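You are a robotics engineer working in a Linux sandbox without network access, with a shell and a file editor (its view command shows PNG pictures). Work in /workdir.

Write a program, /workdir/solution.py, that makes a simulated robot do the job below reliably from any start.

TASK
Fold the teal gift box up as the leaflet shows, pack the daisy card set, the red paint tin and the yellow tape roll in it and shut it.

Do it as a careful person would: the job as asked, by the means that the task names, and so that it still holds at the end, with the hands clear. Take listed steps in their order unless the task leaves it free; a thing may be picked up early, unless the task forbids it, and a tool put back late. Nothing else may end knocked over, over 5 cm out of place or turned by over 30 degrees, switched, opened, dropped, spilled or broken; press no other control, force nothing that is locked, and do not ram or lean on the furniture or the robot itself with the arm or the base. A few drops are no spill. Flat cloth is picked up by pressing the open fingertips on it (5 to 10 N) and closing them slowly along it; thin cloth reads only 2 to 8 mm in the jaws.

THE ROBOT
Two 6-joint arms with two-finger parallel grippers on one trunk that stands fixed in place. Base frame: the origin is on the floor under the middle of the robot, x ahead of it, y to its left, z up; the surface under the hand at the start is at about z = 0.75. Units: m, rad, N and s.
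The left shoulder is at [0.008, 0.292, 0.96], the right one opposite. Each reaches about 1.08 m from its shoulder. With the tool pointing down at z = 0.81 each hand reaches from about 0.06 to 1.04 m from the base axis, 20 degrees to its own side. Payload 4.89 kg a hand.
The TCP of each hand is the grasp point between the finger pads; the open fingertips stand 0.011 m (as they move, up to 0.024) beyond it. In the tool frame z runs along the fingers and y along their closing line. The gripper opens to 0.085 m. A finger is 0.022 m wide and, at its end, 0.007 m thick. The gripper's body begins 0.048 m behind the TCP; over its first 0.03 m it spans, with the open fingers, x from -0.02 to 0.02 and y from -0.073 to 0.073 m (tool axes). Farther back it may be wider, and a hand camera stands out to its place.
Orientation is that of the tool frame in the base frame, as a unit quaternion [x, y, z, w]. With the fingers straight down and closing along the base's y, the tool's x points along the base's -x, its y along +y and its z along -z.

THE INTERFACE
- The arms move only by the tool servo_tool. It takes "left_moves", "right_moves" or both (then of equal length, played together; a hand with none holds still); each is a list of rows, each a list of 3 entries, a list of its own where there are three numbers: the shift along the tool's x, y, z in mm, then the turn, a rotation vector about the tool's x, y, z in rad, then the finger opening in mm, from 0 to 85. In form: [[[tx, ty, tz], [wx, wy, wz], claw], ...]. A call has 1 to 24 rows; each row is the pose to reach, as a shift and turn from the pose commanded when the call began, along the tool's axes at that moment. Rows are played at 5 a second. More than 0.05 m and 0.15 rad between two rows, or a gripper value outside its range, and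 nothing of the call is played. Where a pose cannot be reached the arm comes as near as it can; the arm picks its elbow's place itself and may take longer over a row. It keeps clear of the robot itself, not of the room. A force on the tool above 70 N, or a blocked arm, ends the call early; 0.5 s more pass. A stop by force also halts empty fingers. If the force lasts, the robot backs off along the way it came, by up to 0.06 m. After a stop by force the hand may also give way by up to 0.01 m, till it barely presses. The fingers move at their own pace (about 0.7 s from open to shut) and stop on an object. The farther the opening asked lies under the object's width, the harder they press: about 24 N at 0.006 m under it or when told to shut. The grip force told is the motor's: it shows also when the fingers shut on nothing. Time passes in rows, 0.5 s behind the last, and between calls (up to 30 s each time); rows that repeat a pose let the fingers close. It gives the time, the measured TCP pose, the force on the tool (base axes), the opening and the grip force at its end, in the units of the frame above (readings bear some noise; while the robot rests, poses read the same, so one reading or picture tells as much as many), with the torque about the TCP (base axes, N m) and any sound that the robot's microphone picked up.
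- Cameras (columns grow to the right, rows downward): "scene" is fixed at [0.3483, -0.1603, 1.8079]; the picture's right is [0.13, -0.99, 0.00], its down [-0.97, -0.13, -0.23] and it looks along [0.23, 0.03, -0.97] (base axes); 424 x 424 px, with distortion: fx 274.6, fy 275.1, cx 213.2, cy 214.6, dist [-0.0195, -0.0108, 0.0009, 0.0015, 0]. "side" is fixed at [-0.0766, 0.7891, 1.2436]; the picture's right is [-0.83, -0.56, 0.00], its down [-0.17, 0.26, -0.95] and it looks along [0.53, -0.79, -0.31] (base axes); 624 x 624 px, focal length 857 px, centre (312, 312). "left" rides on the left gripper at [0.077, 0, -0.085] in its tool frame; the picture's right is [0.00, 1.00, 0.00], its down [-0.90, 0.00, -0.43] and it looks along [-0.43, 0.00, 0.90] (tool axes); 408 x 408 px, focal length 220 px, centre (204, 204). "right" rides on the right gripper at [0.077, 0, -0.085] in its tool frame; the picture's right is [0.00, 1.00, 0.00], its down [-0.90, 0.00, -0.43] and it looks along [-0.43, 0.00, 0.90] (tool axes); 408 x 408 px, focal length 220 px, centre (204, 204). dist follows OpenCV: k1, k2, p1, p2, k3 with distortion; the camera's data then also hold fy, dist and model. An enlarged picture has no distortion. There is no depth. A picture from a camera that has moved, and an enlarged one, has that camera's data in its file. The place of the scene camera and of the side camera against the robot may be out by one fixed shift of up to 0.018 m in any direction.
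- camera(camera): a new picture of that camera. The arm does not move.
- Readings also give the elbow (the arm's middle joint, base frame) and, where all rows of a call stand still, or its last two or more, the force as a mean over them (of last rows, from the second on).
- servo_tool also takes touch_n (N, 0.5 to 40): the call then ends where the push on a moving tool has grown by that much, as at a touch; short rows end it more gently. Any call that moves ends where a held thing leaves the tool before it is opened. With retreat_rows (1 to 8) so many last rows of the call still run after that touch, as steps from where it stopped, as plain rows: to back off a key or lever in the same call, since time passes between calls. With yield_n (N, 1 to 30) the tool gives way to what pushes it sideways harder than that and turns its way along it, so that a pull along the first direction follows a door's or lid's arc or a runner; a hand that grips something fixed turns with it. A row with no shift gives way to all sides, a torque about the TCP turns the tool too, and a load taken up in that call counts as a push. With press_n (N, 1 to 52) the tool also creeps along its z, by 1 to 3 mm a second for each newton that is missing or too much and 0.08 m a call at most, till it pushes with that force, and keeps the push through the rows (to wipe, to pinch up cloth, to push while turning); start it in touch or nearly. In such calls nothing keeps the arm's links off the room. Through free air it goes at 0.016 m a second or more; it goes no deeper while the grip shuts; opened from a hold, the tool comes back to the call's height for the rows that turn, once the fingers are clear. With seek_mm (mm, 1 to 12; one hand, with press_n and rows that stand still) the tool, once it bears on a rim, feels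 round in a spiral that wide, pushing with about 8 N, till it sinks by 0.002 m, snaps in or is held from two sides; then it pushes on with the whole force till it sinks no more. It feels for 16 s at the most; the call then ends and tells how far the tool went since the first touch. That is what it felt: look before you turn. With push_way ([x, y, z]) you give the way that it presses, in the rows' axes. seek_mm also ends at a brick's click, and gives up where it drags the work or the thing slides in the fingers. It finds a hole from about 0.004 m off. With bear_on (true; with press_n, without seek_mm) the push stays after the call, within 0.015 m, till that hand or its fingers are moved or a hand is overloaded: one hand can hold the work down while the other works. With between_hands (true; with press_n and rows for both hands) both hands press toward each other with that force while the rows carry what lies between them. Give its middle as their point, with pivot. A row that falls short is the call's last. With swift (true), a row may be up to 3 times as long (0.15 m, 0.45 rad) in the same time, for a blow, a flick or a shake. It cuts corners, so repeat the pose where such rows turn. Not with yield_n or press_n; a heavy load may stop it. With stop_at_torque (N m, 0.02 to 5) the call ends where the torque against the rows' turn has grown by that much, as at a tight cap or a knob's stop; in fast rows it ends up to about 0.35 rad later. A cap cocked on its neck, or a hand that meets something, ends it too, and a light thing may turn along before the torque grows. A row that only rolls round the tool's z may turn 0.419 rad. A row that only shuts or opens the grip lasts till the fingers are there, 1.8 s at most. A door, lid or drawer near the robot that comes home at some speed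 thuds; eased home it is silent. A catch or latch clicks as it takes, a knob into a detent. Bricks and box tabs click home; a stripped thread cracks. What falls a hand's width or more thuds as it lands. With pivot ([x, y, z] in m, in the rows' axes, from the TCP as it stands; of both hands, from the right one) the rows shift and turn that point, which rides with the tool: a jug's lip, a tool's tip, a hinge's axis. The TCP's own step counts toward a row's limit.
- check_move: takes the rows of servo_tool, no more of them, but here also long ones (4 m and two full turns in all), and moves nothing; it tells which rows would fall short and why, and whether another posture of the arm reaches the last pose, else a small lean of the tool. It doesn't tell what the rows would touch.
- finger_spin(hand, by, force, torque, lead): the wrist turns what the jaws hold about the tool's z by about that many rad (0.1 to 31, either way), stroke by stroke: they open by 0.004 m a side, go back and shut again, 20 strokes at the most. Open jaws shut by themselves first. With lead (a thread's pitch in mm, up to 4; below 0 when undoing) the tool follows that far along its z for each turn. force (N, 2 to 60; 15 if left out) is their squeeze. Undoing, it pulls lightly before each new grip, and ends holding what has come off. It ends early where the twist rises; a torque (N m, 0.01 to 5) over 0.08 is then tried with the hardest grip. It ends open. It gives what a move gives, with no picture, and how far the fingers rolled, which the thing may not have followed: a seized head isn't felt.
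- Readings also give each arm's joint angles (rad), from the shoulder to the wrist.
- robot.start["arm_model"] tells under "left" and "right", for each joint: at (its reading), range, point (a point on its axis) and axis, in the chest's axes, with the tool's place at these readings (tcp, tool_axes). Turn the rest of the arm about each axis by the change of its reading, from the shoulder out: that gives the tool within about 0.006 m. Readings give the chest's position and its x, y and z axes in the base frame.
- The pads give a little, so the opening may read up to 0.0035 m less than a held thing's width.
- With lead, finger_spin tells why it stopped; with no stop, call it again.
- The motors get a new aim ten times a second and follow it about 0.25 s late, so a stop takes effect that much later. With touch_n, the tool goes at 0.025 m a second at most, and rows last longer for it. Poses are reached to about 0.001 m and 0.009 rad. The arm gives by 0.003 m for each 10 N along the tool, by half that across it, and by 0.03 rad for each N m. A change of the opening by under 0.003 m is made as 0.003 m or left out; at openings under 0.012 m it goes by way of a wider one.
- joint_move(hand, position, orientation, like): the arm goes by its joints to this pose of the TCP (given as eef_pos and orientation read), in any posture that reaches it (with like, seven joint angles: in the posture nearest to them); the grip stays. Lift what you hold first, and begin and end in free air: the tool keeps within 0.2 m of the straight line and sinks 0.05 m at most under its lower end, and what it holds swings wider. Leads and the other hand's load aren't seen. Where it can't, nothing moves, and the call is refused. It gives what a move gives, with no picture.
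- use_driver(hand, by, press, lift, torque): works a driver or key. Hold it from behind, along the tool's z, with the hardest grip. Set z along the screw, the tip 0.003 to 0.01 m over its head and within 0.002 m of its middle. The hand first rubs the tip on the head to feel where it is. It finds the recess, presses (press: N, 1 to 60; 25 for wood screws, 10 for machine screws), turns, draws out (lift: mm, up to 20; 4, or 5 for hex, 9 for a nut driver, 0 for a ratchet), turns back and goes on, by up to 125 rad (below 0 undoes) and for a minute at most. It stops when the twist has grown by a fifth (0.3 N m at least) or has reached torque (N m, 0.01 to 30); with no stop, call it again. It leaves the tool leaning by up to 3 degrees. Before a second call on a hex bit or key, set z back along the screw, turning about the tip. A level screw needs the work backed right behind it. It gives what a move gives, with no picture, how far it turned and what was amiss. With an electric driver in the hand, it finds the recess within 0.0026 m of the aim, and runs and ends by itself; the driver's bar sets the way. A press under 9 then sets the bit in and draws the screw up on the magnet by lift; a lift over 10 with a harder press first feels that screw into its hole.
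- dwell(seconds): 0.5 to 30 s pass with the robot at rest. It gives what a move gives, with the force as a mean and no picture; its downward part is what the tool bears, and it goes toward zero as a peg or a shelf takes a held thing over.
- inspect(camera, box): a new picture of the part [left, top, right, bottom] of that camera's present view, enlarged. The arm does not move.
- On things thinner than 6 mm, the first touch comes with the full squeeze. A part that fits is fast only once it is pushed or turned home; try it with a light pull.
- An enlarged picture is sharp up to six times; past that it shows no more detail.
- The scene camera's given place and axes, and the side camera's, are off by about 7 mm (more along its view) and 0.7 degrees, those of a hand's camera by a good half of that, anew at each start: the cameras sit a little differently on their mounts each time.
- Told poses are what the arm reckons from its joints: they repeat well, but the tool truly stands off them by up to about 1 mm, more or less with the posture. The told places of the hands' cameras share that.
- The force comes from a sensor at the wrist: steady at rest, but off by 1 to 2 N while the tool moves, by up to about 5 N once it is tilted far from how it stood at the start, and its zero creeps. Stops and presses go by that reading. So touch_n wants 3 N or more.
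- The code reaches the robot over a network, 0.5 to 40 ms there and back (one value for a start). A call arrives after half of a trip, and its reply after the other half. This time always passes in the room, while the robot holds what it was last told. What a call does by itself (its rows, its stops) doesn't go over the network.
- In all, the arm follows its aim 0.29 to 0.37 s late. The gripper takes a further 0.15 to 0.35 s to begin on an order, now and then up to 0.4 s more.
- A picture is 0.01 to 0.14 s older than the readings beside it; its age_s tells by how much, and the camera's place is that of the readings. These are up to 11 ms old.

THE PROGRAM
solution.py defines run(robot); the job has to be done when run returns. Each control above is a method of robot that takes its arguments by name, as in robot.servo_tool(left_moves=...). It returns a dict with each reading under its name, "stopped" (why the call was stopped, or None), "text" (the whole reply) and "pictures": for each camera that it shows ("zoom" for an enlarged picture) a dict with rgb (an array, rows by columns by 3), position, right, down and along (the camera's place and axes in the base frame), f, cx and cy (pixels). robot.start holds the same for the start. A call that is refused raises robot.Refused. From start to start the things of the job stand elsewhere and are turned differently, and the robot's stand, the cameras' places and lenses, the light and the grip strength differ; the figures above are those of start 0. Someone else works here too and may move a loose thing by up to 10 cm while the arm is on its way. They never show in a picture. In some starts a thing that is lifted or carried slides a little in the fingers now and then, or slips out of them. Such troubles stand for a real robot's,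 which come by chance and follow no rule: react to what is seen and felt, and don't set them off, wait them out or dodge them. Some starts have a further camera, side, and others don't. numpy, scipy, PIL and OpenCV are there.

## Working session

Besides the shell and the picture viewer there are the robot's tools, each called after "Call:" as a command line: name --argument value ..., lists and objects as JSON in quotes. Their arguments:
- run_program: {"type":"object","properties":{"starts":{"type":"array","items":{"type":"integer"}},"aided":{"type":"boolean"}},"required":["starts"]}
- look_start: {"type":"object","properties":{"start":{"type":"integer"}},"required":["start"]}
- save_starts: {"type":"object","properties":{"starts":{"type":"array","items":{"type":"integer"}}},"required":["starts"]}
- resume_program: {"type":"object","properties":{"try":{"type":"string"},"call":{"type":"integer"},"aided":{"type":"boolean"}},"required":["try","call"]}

Start 0 reads:
t: 0.0
left_eef_pos: [0.5554, 0.0754, 1.0455]
left_orientation: [0.0, 1.0, 0.0, 0.0]
left_ft_force: [0.0, 0.0, 0.0]
left_ft_torque: [0.0, 0.0, 0.0]
left_gripper_width: 0.0853
left_grip_force: 0.0
left_joint angles: [0.384, 0.251, 0.0, 1.536, 1.787, 1.571, 0.384]
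left_elbow: [0.1549, 0.3738, 1.3721]
right_eef_pos: [0.5703, -0.3778, 0.9996]
right_orientation: [0.0, 1.0, 0.0, 0.0]
right_ft_force: [0.0, 0.0, 0.0]
right_ft_torque: [0.0, 0.0, 0.0]
right_gripper_width: 0.0853
right_grip_force: 0.2
right_joint angles: [-0.183, 0.068, 0.0, 1.874, 1.943, 1.571, -0.182]
right_elbow: [0.0899, -0.4179, 1.384]
chest position: [0.0, 0.0001, 0.96]
chest axes: [[1.0, 0.0, 0.0], [0.0, 1.0, 0.0], [0.0, 0.0, 1.0]]
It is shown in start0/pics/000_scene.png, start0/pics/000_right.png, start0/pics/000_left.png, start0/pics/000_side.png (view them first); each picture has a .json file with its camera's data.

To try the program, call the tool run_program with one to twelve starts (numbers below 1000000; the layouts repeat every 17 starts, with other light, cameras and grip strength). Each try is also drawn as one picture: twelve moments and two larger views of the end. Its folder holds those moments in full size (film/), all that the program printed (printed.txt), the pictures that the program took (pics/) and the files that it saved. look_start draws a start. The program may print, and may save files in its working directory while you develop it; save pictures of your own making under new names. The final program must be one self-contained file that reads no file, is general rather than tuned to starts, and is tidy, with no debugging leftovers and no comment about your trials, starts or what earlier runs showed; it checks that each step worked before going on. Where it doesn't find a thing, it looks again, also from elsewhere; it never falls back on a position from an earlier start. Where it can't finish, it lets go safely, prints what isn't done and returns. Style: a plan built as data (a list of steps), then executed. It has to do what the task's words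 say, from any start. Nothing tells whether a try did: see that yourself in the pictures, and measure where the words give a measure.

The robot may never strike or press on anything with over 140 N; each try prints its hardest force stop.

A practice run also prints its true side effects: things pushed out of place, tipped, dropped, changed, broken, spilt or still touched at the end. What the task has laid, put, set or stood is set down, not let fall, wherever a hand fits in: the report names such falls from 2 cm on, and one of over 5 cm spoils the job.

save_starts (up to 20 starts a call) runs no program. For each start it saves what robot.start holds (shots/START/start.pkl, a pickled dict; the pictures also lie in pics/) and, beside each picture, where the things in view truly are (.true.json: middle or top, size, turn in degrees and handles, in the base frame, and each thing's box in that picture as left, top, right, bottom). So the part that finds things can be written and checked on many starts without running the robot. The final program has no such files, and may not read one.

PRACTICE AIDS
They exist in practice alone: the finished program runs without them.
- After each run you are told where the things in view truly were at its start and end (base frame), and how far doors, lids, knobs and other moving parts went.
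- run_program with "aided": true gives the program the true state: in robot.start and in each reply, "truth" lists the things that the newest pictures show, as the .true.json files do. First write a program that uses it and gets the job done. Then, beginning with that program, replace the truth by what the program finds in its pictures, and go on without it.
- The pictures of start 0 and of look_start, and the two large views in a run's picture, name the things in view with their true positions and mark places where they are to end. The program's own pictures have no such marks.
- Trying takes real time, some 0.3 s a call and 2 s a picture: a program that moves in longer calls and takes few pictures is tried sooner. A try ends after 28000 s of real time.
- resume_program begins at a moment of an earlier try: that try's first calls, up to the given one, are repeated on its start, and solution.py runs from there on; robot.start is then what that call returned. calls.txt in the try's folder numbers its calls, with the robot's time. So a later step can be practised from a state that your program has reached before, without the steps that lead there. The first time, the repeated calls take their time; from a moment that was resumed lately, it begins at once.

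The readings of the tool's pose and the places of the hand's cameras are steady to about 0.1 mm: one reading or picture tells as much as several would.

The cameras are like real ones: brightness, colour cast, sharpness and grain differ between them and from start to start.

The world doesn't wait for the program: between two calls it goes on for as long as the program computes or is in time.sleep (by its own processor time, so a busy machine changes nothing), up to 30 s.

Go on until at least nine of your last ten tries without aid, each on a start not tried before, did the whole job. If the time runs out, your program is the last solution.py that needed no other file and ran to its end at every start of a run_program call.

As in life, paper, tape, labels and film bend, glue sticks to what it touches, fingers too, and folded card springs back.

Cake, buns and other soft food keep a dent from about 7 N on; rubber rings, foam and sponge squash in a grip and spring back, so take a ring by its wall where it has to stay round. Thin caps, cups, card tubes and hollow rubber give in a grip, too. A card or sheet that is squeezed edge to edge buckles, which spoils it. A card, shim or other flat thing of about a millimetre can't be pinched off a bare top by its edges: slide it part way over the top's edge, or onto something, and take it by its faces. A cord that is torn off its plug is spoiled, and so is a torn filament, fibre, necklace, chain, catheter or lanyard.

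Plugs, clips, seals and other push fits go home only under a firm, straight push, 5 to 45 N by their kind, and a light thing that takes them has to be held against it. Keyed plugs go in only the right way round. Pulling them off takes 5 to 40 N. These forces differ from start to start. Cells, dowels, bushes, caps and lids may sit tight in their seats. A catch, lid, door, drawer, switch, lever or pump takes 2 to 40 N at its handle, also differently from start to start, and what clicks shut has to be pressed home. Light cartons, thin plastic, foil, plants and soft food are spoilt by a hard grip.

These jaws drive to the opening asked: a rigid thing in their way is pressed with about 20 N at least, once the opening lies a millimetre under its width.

```bash
cd /workdir && ls -laR . | head -50 && cat start0/pics/*.json
```

```text
.:
total 16
drwxr-xr-x  4 agent agent 4096 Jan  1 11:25 .
drwxr-xr-x 22 root  root  4096 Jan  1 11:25 ..
drwxr-xr-x  2 agent agent 4096 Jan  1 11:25 pics
drwxr-xr-x  3 agent agent 4096 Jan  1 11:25 start0

./pics:
total 8
drwxr-xr-x 2 agent agent 4096 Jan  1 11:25 .
drwxr-xr-x 4 agent agent 4096 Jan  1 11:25 ..

./start0:
total 12
drwxr-xr-x 3 agent agent 4096 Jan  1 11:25 .
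drwxr-xr-x 4 agent agent 4096 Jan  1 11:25 ..
drwxr-xr-x 2 agent agent 4096 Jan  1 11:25 pics

./start0/pics:
total 1176
drwxr-xr-x 2 agent agent   4096 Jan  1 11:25 .
drwxr-xr-x 3 agent agent   4096 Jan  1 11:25 ..
-rw-r--r-- 1 agent agent    195 Jan  1  1970 000_left.json
-rw-r--r-- 1 agent agent 232073 Jan  1  1970 000_left.png
-rw-r--r-- 1 agent agent    198 Jan  1  1970 000_right.json
-rw-r--r-- 1 agent agent 213067 Jan  1  1970 000_right.png
-rw-r--r-- 1 agent agent    278 Jan  1  1970 000_scene.json
-rw-r--r-- 1 agent agent 239167 Jan  1  1970 000_scene.png
-rw-r--r-- 1 agent agent    200 Jan  1  1970 000_side.json
-rw-r--r-- 1 agent agent 485804 Jan  1  1970 000_side.png
{"position": [0.4787, 0.0756, 1.1312], "right": [0.0014, 1.0, -0.0016], "down": [0.9024, -0.0005, 0.4309], "along": [0.4309, -0.002, -0.9024], "f": 219.8, "cx": 204.0, "cy": 204.0, "age_s": 0.02}{"position": [0.4931, -0.3785, 1.0846], "right": [0.0016, 1.0, -0.0012], "down": [0.9022, -0.0008, 0.4314], "along": [0.4314, -0.0019, -0.9022], "f": 219.8, "cx": 204.0, "cy": 204.0, "age_s": 0.026}{"position": [0.3483, -0.1603, 1.8079], "right": [0.1287, -0.9917, 0.0], "down": [-0.9655, -0.1253, -0.2283], "along": [0.2264, 0.0294, -0.9736], "f": 274.6, "cx": 213.2, "cy": 214.6, "fy": 275.1, "dist": [-0.0195, -0.0108, 0.0009, 0.0015, 0], "model": "radial", "age_s": 0.044}{"position": [-0.0766, 0.7891, 1.2436], "right": [-0.8315, -0.5555, 0.0], "down": [-0.1721, 0.2577, -0.9508], "along": [0.5281, -0.7906, -0.3099], "f": 857.2, "cx": 312.0, "cy": 312.0, "age_s": 0.028}
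```

View /workdir/start0/pics/000_scene.png

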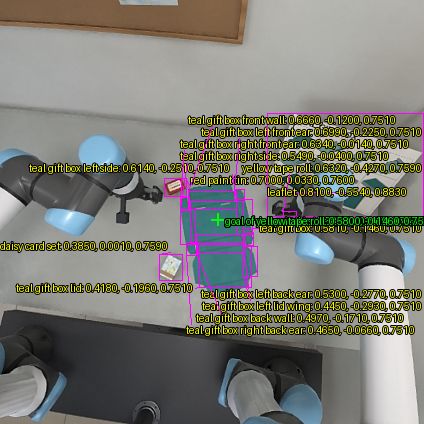

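View /workdir/start0/pics/000_right.png

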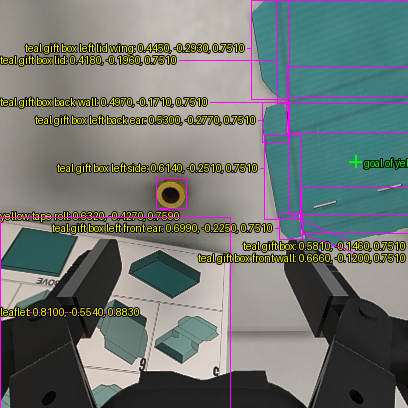

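View /workdir/start0/pics/000_left.png

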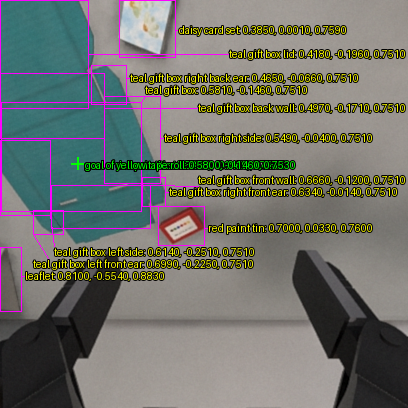

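View /workdir/start0/pics/000_side.png

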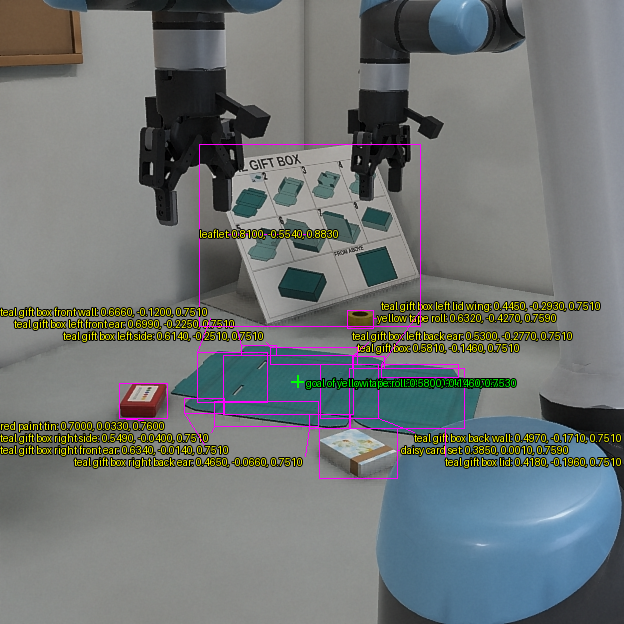

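Call:
save_starts --starts '[0,1,2,3,4,5,6,7,8,9,10,11,12,13,14,15,16]'

```text
shots/0: start.pkl, pics/000_scene.true.json, pics/000_right.true.json, pics/000_left.true.json, pics/000_side.true.json
shots/1: start.pkl, pics/000_scene.true.json, pics/000_right.true.json, pics/000_left.true.json, pics/000_side.true.json
shots/2: start.pkl, pics/000_scene.true.json, pics/000_right.true.json, pics/000_left.true.json, pics/000_side.true.json
shots/3: start.pkl, pics/000_scene.true.json, pics/000_right.true.json, pics/000_left.true.json, pics/000_side.true.json
shots/4: start.pkl, pics/000_scene.true.json, pics/000_right.true.json, pics/000_left.true.json, pics/000_side.true.json
shots/5: start.pkl, pics/000_scene.true.json, pics/000_right.true.json, pics/000_left.true.json, pics/000_side.true.json
shots/6: start.pkl, pics/000_scene.true.json, pics/000_right.true.json, pics/000_left.true.json, pics/000_side.true.json
shots/7: start.pkl, pics/000_scene.true.json, pics/000_right.true.json, pics/000_left.true.json, pics/000_side.true.json
shots/8: start.pkl, pics/000_scene.true.json, pics/000_right.true.json, pics/000_left.true.json, pics/000_side.true.json
shots/9: start.pkl, pics/000_scene.true.json, pics/000_right.true.json, pics/000_left.true.json, pics/000_side.true.json
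shots/10: start.pkl, pics/000_scene.true.json, pics/000_right.true.json, pics/000_left.true.json, pics/000_side.true.json
shots/11: start.pkl, pics/000_scene.true.json, pics/000_right.true.json, pics/000_left.true.json, pics/000_side.true.json
shots/12: start.pkl, pics/000_scene.true.json, pics/000_right.true.json, pics/000_left.true.json, pics/000_side.true.json
shots/13: start.pkl, pics/000_scene.true.json, pics/000_right.true.json, pics/000_left.true.json, pics/000_side.true.json
shots/14: start.pkl, pics/000_scene.true.json, pics/000_right.true.json, pics/000_left.true.json, pics/000_side.true.json
shots/15: start.pkl, pics/000_scene.true.json, pics/000_right.true.json, pics/000_left.true.json, pics/000_side.true.json
shots/16: start.pkl, pics/000_scene.true.json, pics/000_right.true.json, pics/000_left.true.json, pics/000_side.true.json
```

```bash
cd /workdir && nproc && free -g && python3 -c "import sys; print(sys.version)"; pip list 2>/dev/null
```

```text
2
               total        used        free      shared  buff/cache   available
Mem:               3           0           3           0           0           3
Swap:              0           0           0
3.13.15 (main, Aug  5 2026, 12:25:43) [GCC 15.3.0]
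```

```bash
cd /workdir && ls shots/0 shots/0/pics && cat shots/0/pics/000_scene.true.json && python3 -c "
import pickle
d=pickle.load(open('shots/0/start.pkl','rb'))
for k,v in d.items():
    if k=='pictures':
        for c,p in v.items(): print(c,{a:(b.shape if hasattr(b,'shape') else b) for a,b in p.items()})
    else: print(k,':',v)
"; python3 -c "
import numpy, scipy, PIL, cv2
print(numpy.__version__, scipy.__version__, PIL.__version__, cv2.__version__)
import matplotlib
"
```

```text
shots/0:
pics
start.pkl

shots/0/pics:
000_left.json
000_left.png
000_left.true.json
000_right.json
000_right.png
000_right.true.json
000_scene.json
000_scene.png
000_scene.true.json
000_side.json
000_side.png
000_side.true.json
{"time_s": 0.0, "things": [{"name": "teal gift box", "centre": [0.581, -0.146, 0.751], "size": [0.183, 0.138, 0.003], "yaw": 107.0, "tilt": 0, "foot_top_z": [0.75, 0.753], "box": [190, 201, 243, 243]}, {"name": "daisy card set", "centre": [0.385, 0.001, 0.759], "size": [0.078, 0.055, 0.018], "yaw": 161.0, "tilt": 0, "foot_top_z": [0.75, 0.768], "box": [159, 254, 182, 280]}, {"name": "teal gift box inside", "top": [0.58, -0.146, 0.753], "size": [0.156, 0.101], "yaw": 107.0}, {"name": "red paint tin", "centre": [0.7, 0.033, 0.76], "size": [0.074, 0.049, 0.02], "yaw": -59.0, "tilt": 0, "foot_top_z": [0.75, 0.77], "box": [164, 178, 186, 196]}, {"name": "yellow tape roll", "centre": [0.632, -0.427, 0.759], "size": [0.044, 0.044, 0.019], "yaw": 10.0, "tilt": 0, "foot_top_z": [0.75, 0.769], "box": [283, 211, 296, 222]}, {"name": "teal gift box left back ear", "centre": [0.53, -0.277, 0.751], "handles": [[0.513, -0.274, 0.751]], "moves": "turns", "axis": [-0.29, 0.96, 0.0], "pivot": [0.551, -0.271, 0.751], "now": 0.0, "shut_open": [90.0, 0.0], "box": [243, 232, 253,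 245]}, {"name": "teal gift box left side", "centre": [0.614, -0.251, 0.751], "moves": "turns", "axis": [-0.96, -0.29, 0.0], "pivot": [0.608, -0.233, 0.751], "now": 0.0, "shut_open": [90.0, 0.0], "box": [236, 199, 252, 234]}, {"name": "teal gift box left lid wing", "centre": [0.445, -0.293, 0.751], "handles": [[0.439, -0.303, 0.751]], "moves": "turns", "axis": [-0.96, -0.29, 0.0], "pivot": [0.443, -0.279, 0.751], "now": 0.0, "shut_open": [90.0, 0.0], "box": [243, 246, 257, 276]}, {"name": "teal gift box right side", "centre": [0.549, -0.04, 0.751], "moves": "turns", "axis": [0.96, 0.29, 0.0], "pivot": [0.554, -0.058, 0.751], "now": 0.0, "shut_open": [90.0, 0.0], "box": [180, 209, 195, 244]}, {"name": "teal gift box right front ear", "centre": [0.634, -0.014, 0.751], "handles": [[0.652, -0.013, 0.751]], "moves": "turns", "axis": [0.29, -0.96, 0.0], "pivot": [0.611, -0.02, 0.751], "now": 0.0, "shut_open": [90.0, 0.0], "box": [180, 197, 189, 210]}, {"name": "teal gift box left front ear", "centre": [0.699, -0.225, 0.751], "handles": [[0.713, -0.212, 0.751]], "moves": "turns", "axis": [0.29, -0.96, 0.0], "pivot": [0.677, -0.233, 0.751], "now": 0.0, "shut_open": [90.0, 0.0], "box": [234, 189, 244, 201]}, {"name": "teal gift box back wall", "centre": [0.497, -0.171, 0.751], "moves": "turns", "axis": [-0.29, 0.96, 0.0], "pivot": [0.515, -0.166, 0.751], "now": -0.0, "shut_open": [90.0, 0.0], "box": [196, 234, 244, 253]}, {"name": "leaflet", "centre": [0.81, -0.554, 0.883], "size": [0.42, 0.193, 0.265], "yaw": -102.0, "tilt": 0, "foot_top_z": [0.75, 1.015], "box": [267, 113, 423, 216]}, {"name": "teal gift box right back ear", "centre": [0.465, -0.066, 0.751], "handles": [[0.451, -0.074, 0.751]], "moves": "turns", "axis": [-0.29, 0.96, 0.0], "pivot": [0.486, -0.059, 0.751], "now":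 0.0, "shut_open": [90.0, 0.0], "box": [186, 242, 197, 255]}, {"name": "teal gift box lid", "centre": [0.418, -0.196, 0.751], "moves": "turns", "axis": [-0.29, 0.96, 0.0], "pivot": [0.479, -0.177, 0.751], "now": 0.0, "shut_open": [90.0, 0.0], "box": [199, 245, 251, 287]}, {"name": "teal gift box front wall", "centre": [0.666, -0.12, 0.751], "moves": "turns", "axis": [0.29, -0.96, 0.0], "pivot": [0.647, -0.125, 0.751], "now": -0.0, "shut_open": [90.0, 0.0], "box": [188, 191, 236, 209]}]}stopped : None
text : t: 0.0
left_eef_pos: [0.5554, 0.0754, 1.0455]
left_orientation: [0.0, 1.0, 0.0, 0.0]
left_ft_force: [0.0, 0.0, 0.0]
left_ft_torque: [0.0, 0.0, 0.0]
left_gripper_width: 0.0853
left_grip_force: 0.0
left_joint angles: [0.384, 0.251, 0.0, 1.536, 1.787, 1.571, 0.384]
left_elbow: [0.1549, 0.3738, 1.3721]
right_eef_pos: [0.5703, -0.3778, 0.9996]
right_orientation: [0.0, 1.0, 0.0, 0.0]
right_ft_force: [0.0, 0.0, 0.0]
right_ft_torque: [0.0, 0.0, 0.0]
right_gripper_width: 0.0853
right_grip_force: 0.2
right_joint angles: [-0.183, 0.068, 0.0, 1.874, 1.943, 1.571, -0.182]
right_elbow: [0.0899, -0.4179, 1.384]
chest position: [0.0, 0.0001, 0.96]
chest axes: [[1.0, 0.0, 0.0], [0.0, 1.0, 0.0], [0.0, 0.0, 1.0]]
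t : 0.0
left_eef_pos : [0.5554, 0.0754, 1.0455]
left_orientation : [0.0, 1.0, 0.0, 0.0]
left_ft_force : [0.0, 0.0, 0.0]
left_ft_torque : [0.0, 0.0, 0.0]
left_gripper_width : 0.0853
left_grip_force : 0.0
left_joint angles : [0.384, 0.251, 0.0, 1.536, 1.787, 1.571, 0.384]
left_elbow : [0.1549, 0.3738, 1.3721]
right_eef_pos : [0.5703, -0.3778, 0.9996]
right_orientation : [0.0, 1.0, 0.0, 0.0]
right_ft_force : [0.0, 0.0, 0.0]
right_ft_torque : [0.0, 0.0, 0.0]
right_gripper_width : 0.0853
right_grip_force : 0.2
right_joint angles : [-0.183, 0.068, 0.0, 1.874, 1.943, 1.571, -0.182]
right_elbow : [0.0899, -0.4179, 1.384]
chest position : [0.0, 0.0001, 0.96]
chest axes : [[1.0, 0.0, 0.0], [0.0, 1.0, 0.0], [0.0, 0.0, 1.0]]
scene {'position': (3,), 'right': (3,), 'down': (3,), 'along': (3,), 'f': 274.6, 'cx': 213.2, 'cy': 214.6, 'fy': 275.1, 'dist': (5,), 'model': 'radial', 'age_s': 0.044, 'rgb': (424, 424, 3)}
right {'position': (3,), 'right': (3,), 'down': (3,), 'along': (3,), 'f': 219.8, 'cx': 204.0, 'cy': 204.0, 'age_s': 0.026, 'rgb': (408, 408, 3)}
left {'position': (3,), 'right': (3,), 'down': (3,), 'along': (3,), 'f': 219.8, 'cx': 204.0, 'cy': 204.0, 'age_s': 0.02, 'rgb': (408, 408, 3)}
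side {'position': (3,), 'right': (3,), 'down': (3,), 'along': (3,), 'f': 857.2, 'cx': 312.0, 'cy': 312.0, 'age_s': 0.028, 'rgb': (624, 624, 3)}
arm_model : {'left': {'at': [0.38362, 0.2508, 0.0, 1.53641, 1.78704, 1.57062, 0.38362], 'range': [[-2.96706, 2.96706], [-1.65806, 1.95477], [0.0, 0.0], [0.03491, 2.86234], [-1.15192, 4.76475], [-2.96706, 2.96706], [-3.05433, 3.05433]], 'point': [[0.06, 0.42, 0.0], [0.0084, 0.292, 0.0], [0.0084, 0.292, 0.0], [0.1552, 0.374, 0.4117], [0.5102, 0.2307, 0.3276], [0.4627, 0.113, 0.3276], [0.5554, 0.0755, 0.2276]], 'axis': [[0.0, 0.0, -1.0], [0.3743, 0.9273, 0.0], [0.0, 0.0, 0.0], [0.3743, 0.9273, 0.0], [-0.3743, -0.9273, 0.0], [0.9273, -0.3743, -0.0001], [0.0001, 0.0001, 1.0]], 'slides': [False, False, False, False, False, False, False], 'tcp': [0.5554, 0.0755, 0.0855], 'tool_axes': [[-1.0, 0.0, 0.0001], [0.0, 1.0, -0.0001], [-0.0001, -0.0001, -1.0]]}, 'right': {'at': [-0.18239, 0.06807, 0.0, 1.87431, 1.94255, 1.57097, -0.18239], 'range': [[-2.96706, 2.96706], [-1.65806, 1.95477], [0.0, 0.0], [0.03491, 2.86234], [-1.15192, 4.76475], [-2.96706, 2.96706], [-3.05433, 3.05433]], 'point': [[0.06, -0.42, 0.0], [0.085, -0.2843, 0.0], [0.085, -0.2843, 0.0], [0.0897, -0.4184, 0.424], [0.4489, -0.4846, 0.2817], [0.4719, -0.3597, 0.2817], [0.5703, -0.3779, 0.1818]], 'axis': [[0.0, 0.0, 1.0], [0.1814, 0.9834, 0.0], [0.0, 0.0, 0.0], [0.1814, 0.9834, 0.0], [-0.1814, -0.9834, 0.0], [-0.9834, 0.1814, -0.0003], [0.0003, -0.0001, -1.0]], 'slides': [False, False, False, False, False, False, False], 'tcp': [0.5703, -0.3779, 0.0397], 'tool_axes': [[-1.0, 0.0001, -0.0003], [0.0001, 1.0, -0.0001], [0.0003, -0.0001, -1.0]]}}
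2.3.5 1.16.1 12.3.0 4.12.0Traceback (most recent call last):
  File "<string>", line 4, in <module>
    import matplotlib
ModuleNotFoundError: No module named 'matplotlib'
```

```bash
cd /workdir && python3 -c "
import json,pickle
for s in range(17):
    T={}
    for c in ['scene','right','left','side']:
        try:
            for t in json.load(open(f'shots/{s}/pics/000_{c}.true.json'))['things']: T[t['name']]=t
        except Exception as e: print('no',c)
    d=pickle.load(open(f'shots/{s}/start.pkl','rb'))
    print('---',s, d['left_eef_pos'], d['right_eef_pos'], d['chest position'], list(d['pictures']))
    for n,t in T.items():
        if 'size' in t: print('  ',n,t.get('centre',t.get('top')),t['size'],t['yaw'])
"
python3 -c "
from PIL import Image
im=Image.new('RGB',(424*5,424*4))
for s in range(17):
    im.paste(Image.open(f'shots/{s}/pics/000_scene.png'),(424*(s%5),424*(s//5)))
im.save('/tmp/m.png')
"
```

```text
--- 0 [0.5554, 0.0754, 1.0455] [0.5703, -0.3778, 0.9996] [0.0, 0.0001, 0.96] ['scene', 'right', 'left', 'side']
   teal gift box [0.581, -0.146, 0.751] [0.183, 0.138, 0.003] 107.0
   daisy card set [0.385, 0.001, 0.759] [0.078, 0.055, 0.018] 161.0
   teal gift box inside [0.58, -0.146, 0.753] [0.156, 0.101] 107.0
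   red paint tin [0.7, 0.033, 0.76] [0.074, 0.049, 0.02] -59.0
   yellow tape roll [0.632, -0.427, 0.759] [0.044, 0.044, 0.019] 10.0
   leaflet [0.81, -0.554, 0.883] [0.42, 0.193, 0.265] -102.0
--- 1 [0.5537, 0.0846, 1.072] [0.5455, -0.4791, 1.0713] [-0.0, 0.0001, 0.9599] ['scene', 'right', 'left', 'side']
   teal gift box [0.388, -0.232, 0.751] [0.183, 0.138, 0.003] 147.0
   daisy card set [0.602, 0.002, 0.759] [0.078, 0.055, 0.018] -171.0
   teal gift box inside [0.387, -0.233, 0.753] [0.156, 0.101] 147.0
   red paint tin [0.7, 0.017, 0.76] [0.074, 0.049, 0.02] 66.0
   yellow tape roll [0.699, -0.16, 0.759] [0.044, 0.044, 0.019] 113.0
   leaflet [0.808, -0.433, 0.883] [0.42, 0.193, 0.265] -102.0
--- 2 [0.5572, 0.06, 1.0784] [0.5473, -0.531, 1.0727] [0.0001, 0.0001, 0.9599] ['scene', 'right', 'left', 'side']
   teal gift box [0.478, -0.203, 0.751] [0.183, 0.138, 0.003] -64.0
   daisy card set [0.441, -0.012, 0.759] [0.078, 0.055, 0.018] 61.0
   teal gift box inside [0.48, -0.203, 0.753] [0.156, 0.101] -64.0
   red paint tin [0.741, 0.097, 0.76] [0.074, 0.049, 0.02] 37.0
   yellow tape roll [0.409, -0.402, 0.759] [0.044, 0.044, 0.019] 133.0
   leaflet [0.889, -0.552, 0.883] [0.42, 0.193, 0.265] -102.0
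--- 3 [0.5357, 0.1658, 1.0001] [0.5541, -0.2683, 1.0378] [0.0, -0.0, 0.96] ['scene', 'right', 'left', 'side']
   teal gift box [0.492, -0.118, 0.751] [0.183, 0.138, 0.003] 72.0
   daisy card set [0.457, 0.112, 0.759] [0.078, 0.055, 0.018] 169.0
   teal gift box inside [0.491, -0.117, 0.753] [0.156, 0.101] 72.0
   red paint tin [0.636, 0.155, 0.76] [0.074, 0.049, 0.02] 167.0
   yellow tape roll [0.534, -0.362, 0.759] [0.044, 0.044, 0.019] 26.0
--- 4 [0.6473, 0.2637, 1.0745] [0.5207, -0.2074, 1.0342] [-0.0001, 0.0001, 0.9599] ['scene', 'right', 'left', 'side']
   teal gift box [0.68, -0.107, 0.751] [0.183, 0.138, 0.003] -61.0
   daisy card set [0.547, 0.1, 0.759] [0.078, 0.055, 0.018] 107.0
   teal gift box inside [0.681, -0.106, 0.753] [0.156, 0.101] -61.0
   red paint tin [0.673, 0.088, 0.76] [0.074, 0.049, 0.02] -64.0
   yellow tape roll [0.436, -0.158, 0.759] [0.044, 0.044, 0.019] -96.0
--- 5 [0.5292, 0.1857, 1.0665] [0.6399, -0.3448, 1.0632] [-0.0001, 0.0, 0.9598] ['scene', 'right', 'left', 'side']
   teal gift box [0.497, -0.067, 0.751] [0.183, 0.138, 0.003] -127.0
   daisy card set [0.512, 0.139, 0.759] [0.078, 0.055, 0.018] -79.0
   teal gift box inside [0.499, -0.068, 0.753] [0.156, 0.101] -127.0
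   red paint tin [0.619, 0.129, 0.76] [0.074, 0.049, 0.02] 38.0
   yellow tape roll [0.53, -0.381, 0.759] [0.044, 0.044, 0.019] -93.0
   leaflet [0.805, -0.498, 0.883] [0.42, 0.193, 0.265] -101.0
--- 6 [0.6096, 0.1329, 1.0561] [0.547, -0.3364, 1.0738] [-0.0, -0.0, 0.9602] ['scene', 'right', 'left', 'side']
   teal gift box [0.548, -0.13, 0.751] [0.183, 0.138, 0.003] 100.0
   daisy card set [0.575, 0.126, 0.759] [0.078, 0.055, 0.018] -11.0
   teal gift box inside [0.547, -0.13, 0.753] [0.156, 0.101] 100.0
   red paint tin [0.782, 0.001, 0.76] [0.074, 0.049, 0.02] 166.0
   yellow tape roll [0.773, -0.157, 0.759] [0.044, 0.044, 0.019] -66.0
   leaflet [0.822, -0.456, 0.883] [0.42, 0.193, 0.265] -84.0
--- 7 [0.7026, 0.2278, 0.9849] [0.5744, -0.2949, 1.0274] [-0.0001, -0.0, 0.9602] ['scene', 'right', 'left', 'side']
   teal gift box [0.694, -0.129, 0.751] [0.183, 0.138, 0.003] -71.0
   daisy card set [0.589, 0.074, 0.759] [0.078, 0.055, 0.018] -150.0
   teal gift box inside [0.695, -0.129, 0.753] [0.156, 0.101] -71.0
   red paint tin [0.463, 0.009, 0.76] [0.074, 0.049, 0.02] 65.0
   yellow tape roll [0.466, -0.146, 0.759] [0.044, 0.044, 0.019] 21.0
--- 8 [0.6453, 0.0453, 0.9984] [0.4201, -0.4262, 1.0533] [0.0001, -0.0, 0.96] ['scene', 'right', 'left', 'side']
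   teal gift box [0.67, -0.156, 0.751] [0.183, 0.138, 0.003] -78.0
   daisy card set [0.43, -0.248, 0.759] [0.078, 0.055, 0.018] 90.0
   teal gift box inside [0.671, -0.155, 0.753] [0.156, 0.101] -78.0
   red paint tin [0.669, 0.002, 0.76] [0.074, 0.049, 0.02] 12.0
   yellow tape roll [0.315, -0.401, 0.759] [0.044, 0.044, 0.019] 11.0
--- 9 [0.5511, 0.0991, 1.0728] [0.5284, -0.448, 1.0307] [-0.0001, -0.0, 0.9599] ['scene', 'right', 'left', 'side']
   teal gift box [0.614, -0.215, 0.751] [0.183, 0.138, 0.003] -87.0
   daisy card set [0.406, -0.076, 0.759] [0.078, 0.055, 0.018] -8.0
   teal gift box inside [0.616, -0.215, 0.753] [0.156, 0.101] -87.0
   red paint tin [0.681, 0.016, 0.76] [0.074, 0.049, 0.02] 17.0
   yellow tape roll [0.62, -0.418, 0.759] [0.044, 0.044, 0.019] 82.0
   leaflet [0.84, -0.6, 0.883] [0.42, 0.193, 0.265] -101.0
--- 10 [0.5441, 0.1358, 1.0443] [0.69, -0.3788, 1.0559] [0.0001, -0.0001, 0.9598] ['scene', 'right', 'left', 'side']
   teal gift box [0.706, -0.097, 0.751] [0.183, 0.138, 0.003] -89.0
   daisy card set [0.547, 0.098, 0.759] [0.078, 0.055, 0.018] -27.0
   teal gift box inside [0.708, -0.097, 0.753] [0.156, 0.101] -89.0
   red paint tin [0.66, 0.072, 0.76] [0.074, 0.049, 0.02] 7.0
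   yellow tape roll [0.475, -0.239, 0.759] [0.044, 0.044, 0.019] 15.0
   leaflet [0.878, -0.499, 0.883] [0.42, 0.193, 0.265] -102.0
--- 11 [0.5588, 0.044, 1.0684] [0.4582, -0.4454, 0.9907] [0.0001, 0.0, 0.9599] ['scene', 'right', 'left', 'side']
   teal gift box [0.436, -0.357, 0.751] [0.183, 0.138, 0.003] -26.0
   daisy card set [0.527, 0.064, 0.759] [0.078, 0.055, 0.018] 21.0
   teal gift box inside [0.437, -0.355, 0.753] [0.156, 0.101] -26.0
   red paint tin [0.643, -0.051, 0.76] [0.074, 0.049, 0.02] -84.0
   yellow tape roll [0.434, -0.007, 0.759] [0.044, 0.044, 0.019] 119.0
--- 12 [0.56, 0.0231, 1.0469] [0.5302, -0.5249, 1.0656] [0.0, -0.0001, 0.9599] ['scene', 'right', 'left', 'side']
   teal gift box [0.532, -0.197, 0.751] [0.183, 0.138, 0.003] -67.0
   daisy card set [0.401, 0.045, 0.759] [0.078, 0.055, 0.018] 25.0
   teal gift box inside [0.533, -0.196, 0.753] [0.156, 0.101] -67.0
   red paint tin [0.642, 0.051, 0.76] [0.074, 0.049, 0.02] -36.0
   yellow tape roll [0.447, -0.442, 0.759] [0.044, 0.044, 0.019] 108.0
   leaflet [0.802, -0.533, 0.883] [0.42, 0.193, 0.265] -98.0
--- 13 [0.6228, 0.1333, 1.022] [0.5863, -0.339, 1.0384] [0.0, 0.0001, 0.96] ['scene', 'right', 'left', 'side']
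   teal gift box [0.62, -0.024, 0.751] [0.183, 0.138, 0.003] -60.0
   daisy card set [0.385, 0.015, 0.759] [0.078, 0.055, 0.018] -100.0
   teal gift box inside [0.622, -0.023, 0.753] [0.156, 0.101] -60.0
   red paint tin [0.419, -0.151, 0.76] [0.074, 0.049, 0.02] -31.0
   yellow tape roll [0.641, -0.32, 0.759] [0.044, 0.044, 0.019] -123.0
--- 14 [0.5521, 0.0955, 1.0733] [0.4819, -0.3756, 1.0352] [-0.0001, -0.0, 0.96] ['scene', 'right', 'left', 'side']
   teal gift box [0.501, -0.187, 0.751] [0.183, 0.138, 0.003] -70.0
   daisy card set [0.566, 0.042, 0.759] [0.078, 0.055, 0.018] 34.0
   teal gift box inside [0.502, -0.186, 0.753] [0.156, 0.101] -70.0
   red paint tin [0.715, 0.036, 0.76] [0.074, 0.049, 0.02] 153.0
   yellow tape roll [0.616, -0.395, 0.759] [0.044, 0.044, 0.019] -61.0
--- 15 [0.6086, 0.1652, 1.058] [0.5, -0.2533, 1.0765] [0.0001, -0.0002, 0.9599] ['scene', 'right', 'left', 'side']
   teal gift box [0.624, -0.111, 0.751] [0.183, 0.138, 0.003] -99.0
   daisy card set [0.403, 0.013, 0.759] [0.078, 0.055, 0.018] 44.0
   teal gift box inside [0.625, -0.111, 0.753] [0.156, 0.101] -99.0
   red paint tin [0.688, 0.096, 0.76] [0.074, 0.049, 0.02] -144.0
   yellow tape roll [0.398, -0.135, 0.759] [0.044, 0.044, 0.019] 91.0
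--- 16 [0.557, 0.0642, 1.0754] [0.4895, -0.356, 1.0419] [-0.0, -0.0, 0.9598] ['scene', 'right', 'left', 'side']
   teal gift box [0.702, -0.173, 0.752] [0.183, 0.138, 0.003] 69.0
   daisy card set [0.31, -0.058, 0.759] [0.078, 0.055, 0.018] 67.0
   teal gift box inside [0.7, -0.173, 0.753] [0.156, 0.101] 69.0
   red paint tin [0.565, 0.074, 0.76] [0.074, 0.049, 0.02] 65.0
   yellow tape roll [0.414, -0.316, 0.759] [0.044, 0.044, 0.019] 158.0
   leaflet [0.811, -0.533, 0.883] [0.42, 0.193, 0.265] -105.0
```

View /tmp/m.png

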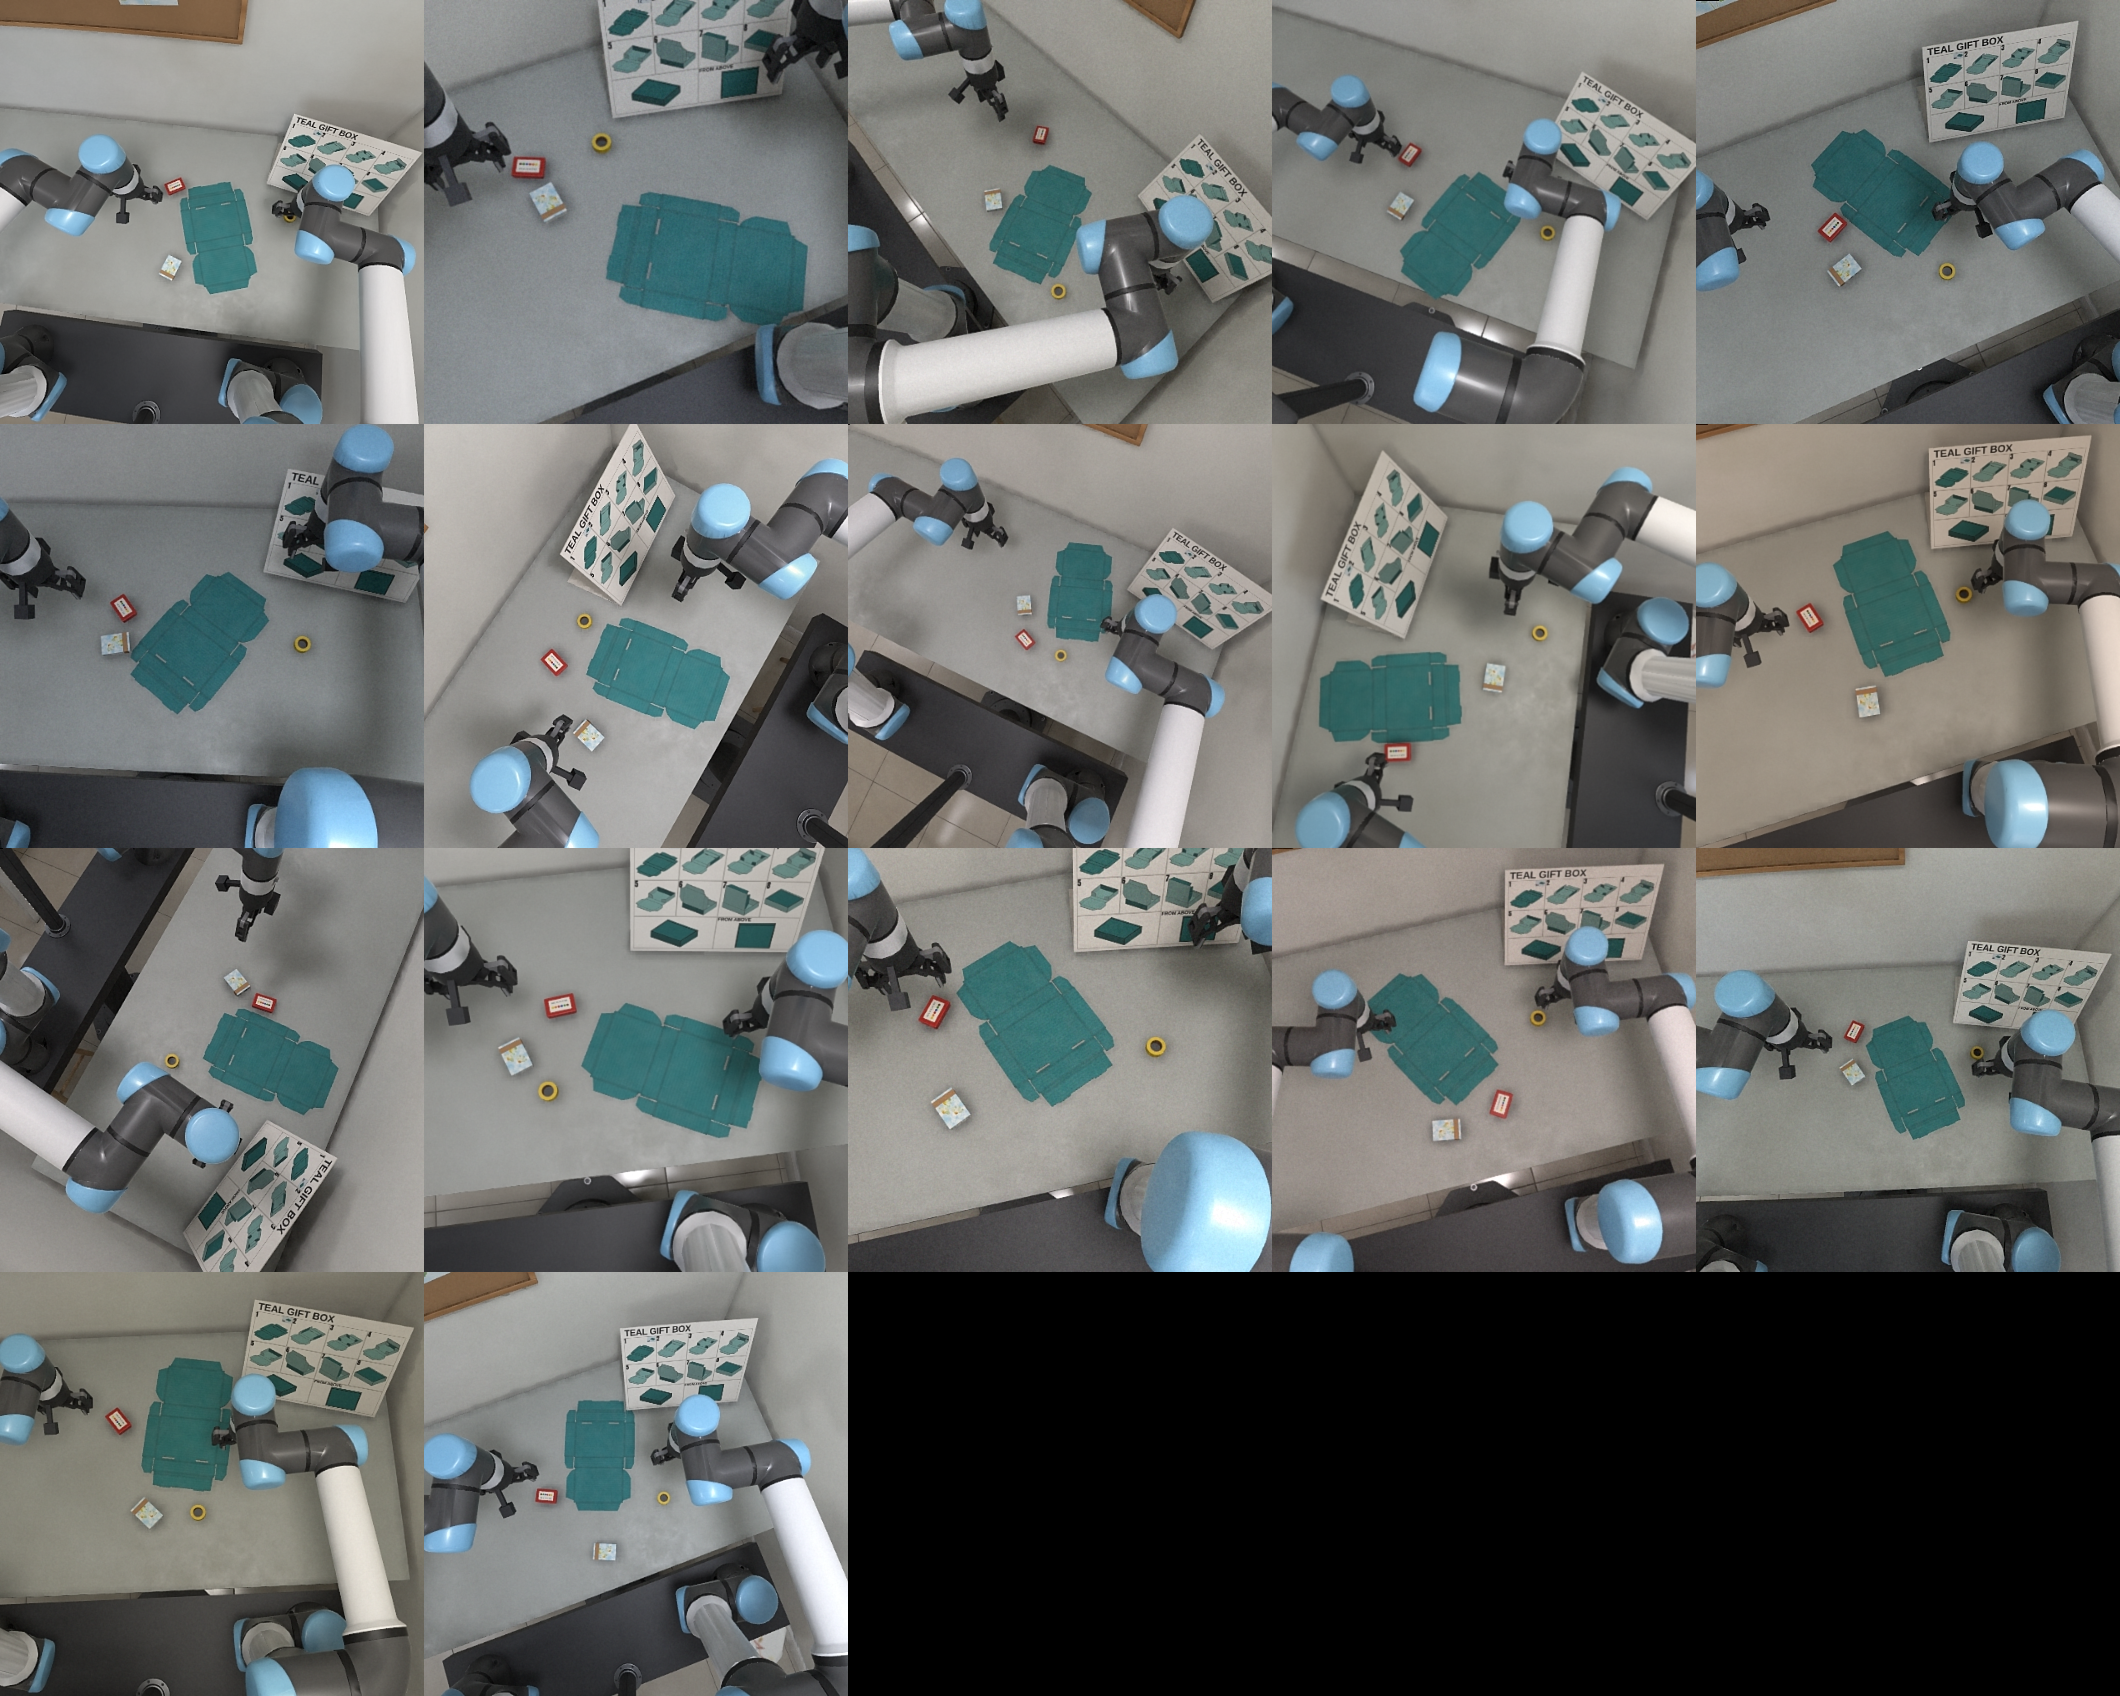

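```bash
cd /workdir && cat > solution.py <<'EOF'
import numpy as np
from scipy.spatial.transform import Rotation as R
def run(robot):
    print(robot.start.keys())
    r = robot.inspect(camera="scene", box=[230,5,410,130])
    print(r["text"])
    print({k:(v if k!='rgb' else v.shape) for k,v in r["pictures"]["zoom"].items()})
    for bx in ([235,15,320,100],[310,10,395,95],[235,45,320,130],[310,40,395,125]):
        r = robot.inspect(camera="scene", box=bx)
    r = robot.inspect(camera="scene", box=[120,100,270,260])
    for t in robot.start.get("truth",[]): print(t)
EOF
```

```text
(no output)
```

Call:
run_program --starts '[9]' --aided true

```text
start 9: the program ran to its end; ended at 0 s after 6 calls; force stops 0; side effects: none; picture: runs/002_start9/film.png
truly, at the start (base frame, m): teal gift box middle [0.614, -0.215, 0.751], turned -87.0 degrees; daisy card set middle [0.406, -0.076, 0.759], turned -8.0 degrees; teal gift box inside top [0.616, -0.215, 0.753], turned -87.0 degrees; red paint tin middle [0.681, 0.016, 0.76], turned 17.0 degrees; yellow tape roll middle [0.62, -0.418, 0.759], turned 82.0 degrees; teal gift box right front ear middle [0.531, -0.331, 0.751], turned to 0.0 degrees (shut 90.0, open 0.0); teal gift box right side middle [0.621, -0.326, 0.751], turned to 0.0 degrees (shut 90.0, open 0.0); teal gift box right back ear middle [0.708, -0.32, 0.751], turned to 0.0 degrees (shut 90.0, open 0.0); teal gift box front wall middle [0.526, -0.221, 0.751], turned to -0.0 degrees (shut 90.0, open 0.0); teal gift box wall top middle [0.504, -0.222, 0.751], turned to -0.0 degrees (shut 90.0, open 0.0); teal gift box inner wall middle [0.482, -0.223, 0.751], turned to 0.0 degrees (shut 90.0, open 0.0); teal gift box left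 side middle [0.607, -0.105, 0.751], turned to 0.0 degrees (shut 90.0, open 0.0); teal gift box left front ear middle [0.518, -0.111, 0.751], turned to 0.0 degrees (shut 90.0, open 0.0); leaflet middle [0.84, -0.6, 0.883], turned -101.0 degrees; teal gift box left back ear middle [0.695, -0.1, 0.751], turned to 0.0 degrees (shut 90.0, open 0.0); teal gift box back wall middle [0.702, -0.21, 0.751], turned to -0.0 degrees (shut 90.0, open 0.0)
truly, at the end (base frame, m): teal gift box middle [0.614, -0.215, 0.751], turned -87.0 degrees; daisy card set middle [0.406, -0.076, 0.759], turned -8.0 degrees; teal gift box inside top [0.616, -0.215, 0.753], turned -87.0 degrees; red paint tin middle [0.681, 0.016, 0.76], turned 17.0 degrees; yellow tape roll middle [0.62, -0.418, 0.759], turned 82.0 degrees; teal gift box right front ear middle [0.531, -0.331, 0.751], turned to 0.0 degrees (shut 90.0, open 0.0); teal gift box right side middle [0.621, -0.326, 0.751], turned to 0.0 degrees (shut 90.0, open 0.0); teal gift box right back ear middle [0.708, -0.32, 0.751], turned to 0.0 degrees (shut 90.0, open 0.0); teal gift box front wall middle [0.526, -0.221, 0.751], turned to -0.0 degrees (shut 90.0, open 0.0); teal gift box wall top middle [0.504, -0.222, 0.751], turned to -0.0 degrees (shut 90.0, open 0.0); teal gift box inner wall middle [0.482, -0.223, 0.751], turned to 0.0 degrees (shut 90.0, open 0.0); teal gift box left side middle [0.607, -0.105, 0.751], turned to 0.0 degrees (shut 90.0, open 0.0); teal gift box left front ear middle [0.518, -0.111, 0.751], turned to 0.0 degrees (shut 90.0, open 0.0); leaflet middle [0.84, -0.6, 0.883], turned -101.0 degrees; teal gift box left back ear middle [0.695, -0.1, 0.751], turned to 0.0 degrees (shut 90.0, open 0.0); teal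 gift box back wall middle [0.702, -0.21, 0.751], turned to -0.0 degrees (shut 90.0, open 0.0)
truly, parts that move: teal gift box right front ear turns from 90 (shut) to 0 (open) degrees: 0 at the start, 0 to 0 on the way, 0 at the end; teal gift box right side turns from 90 (shut) to 0 (open) degrees: 0 at the start, 0 to 0 on the way, 0 at the end; teal gift box right back ear turns from 90 (shut) to 0 (open) degrees: 0 at the start, 0 to 0 on the way, 0 at the end; teal gift box front wall turns from 90 (shut) to 0 (open) degrees: -0 at the start, -0 to -0 on the way, -0 at the end; teal gift box wall top turns from 90 (shut) to 0 (open) degrees: -0 at the start, -0 to -0 on the way, -0 at the end; teal gift box inner wall turns from 90 (shut) to 0 (open) degrees: 0 at the start, 0 to 0 on the way, 0 at the end; teal gift box left side turns from 90 (shut) to 0 (open) degrees: 0 at the start, 0 to 0 on the way, 0 at the end; teal gift box left front ear turns from 90 (shut) to 0 (open) degrees: 0 at the start, 0 to 0 on the way, 0 at the end
1], 'yaw': -87.0}
{'name': 'red paint tin', 'centre': [0.681, 0.016, 0.76], 'size': [0.074, 0.049, 0.02], 'yaw': 17.0, 'tilt': 0, 'foot_top_z': [0.75, 0.77]}
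{'name': 'yellow tape roll', 'centre': [0.62, -0.418, 0.759], 'size': [0.044, 0.044, 0.019], 'yaw': 82.0, 'tilt': 0, 'foot_top_z': [0.75, 0.769]}
{'name': 'teal gift box right front ear', 'centre': [0.531, -0.331, 0.751], 'handles': [[0.514, -0.328, 0.751]], 'moves': 'turns', 'axis': [-0.06, 1.0, 0.0], 'pivot': [0.555, -0.33, 0.751], 'now': 0.0, 'shut_open': [90.0, 0.0]}
{'name': 'teal gift box right side', 'centre': [0.621, -0.326, 0.751], 'moves': 'turns', 'axis': [-1.0, -0.06, 0.0], 'pivot': [0.619, -0.307, 0.751], 'now': 0.0, 'shut_open': [90.0, 0.0]}
{'name': 'teal gift box right back ear', 'centre': [0.708, -0.32, 0.751], 'handles': [[0.723, -0.315, 0.751]], 'moves': 'turns', 'axis': [0.06, -1.0, 0.0], 'pivot': [0.686, -0.323, 0.751], 'now': 0.0, 'shut_open': [90.0, 0.0]}
{'name': 'teal gift box front wall', 'centre': [0.526, -0.221, 0.751], 'moves': 'turns', 'axis': [-0.06, 1.0, 0.0], 'pivot': [0.545, -0.22, 0.751], 'now': -0.0, 'shut_open': [90.0, 0.0]}
{'name': 'teal gift box wall top', 'centre': [0.504, -0.222, 0.751], 'moves': 'turns', 'axis': [-0.06, 1.0, 0.0], 'pivot': [0.507, -0.222, 0.751], 'now': -0.0, 'shut_open': [90.0, 0.0]}
{'name': 'teal gift box inner wall', 'centre': [0.482, -0.223, 0.751], 'handles': [[0.471, -0.224, 0.751]], 'moves': 'turns', 'axis': [-0.06, 1.0, 0.0], 'pivot': [0.5, -0.222, 0.751], 'now': 0.0, 'shut_open': [90.0, 0.0]}
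{'name': 'teal gift box left side', 'centre': [0.607, -0.105, 0.751], 'moves': 'turns', 'axis': [1.0, 0.06, 0.0], 'pivot': [0.609, -0.124, 0.751], 'now': 0.0, 'shut_open': [90.0, 0.0]}
{'name': 'teal gift box left front ear', 'centre': [0.518, -0.111, 0.751], 'handles': [[0.501, -0.119, 0.751]], 'moves': 'turns', 'axis': [-0.06, 1.0, 0.0], 'pivot': [0.542, -0.108, 0.751], 'now': 0.0, 'shut_open': [90.0, 0.0]}
{'name': 'leaflet', 'centre': [0.84, -0.6, 0.883], 'size': [0.42, 0.193, 0.265], 'yaw': -101.0, 'tilt': 0, 'foot_top_z': [0.75, 1.015]}
{'name': 'teal gift box left back ear', 'centre': [0.695, -0.1, 0.751], 'handles': [[0.711, -0.107, 0.751]], 'moves': 'turns', 'axis': [0.06, -1.0, 0.0], 'pivot': [0.673, -0.1, 0.751], 'now': 0.0, 'shut_open': [90.0, 0.0]}
{'name': 'teal gift box back wall', 'centre': [0.702, -0.21, 0.751], 'moves': 'turns', 'axis': [0.06, -1.0, 0.0], 'pivot': [0.683, -0.211, 0.751], 'now': -0.0, 'shut_open': [90.0, 0.0]}
```

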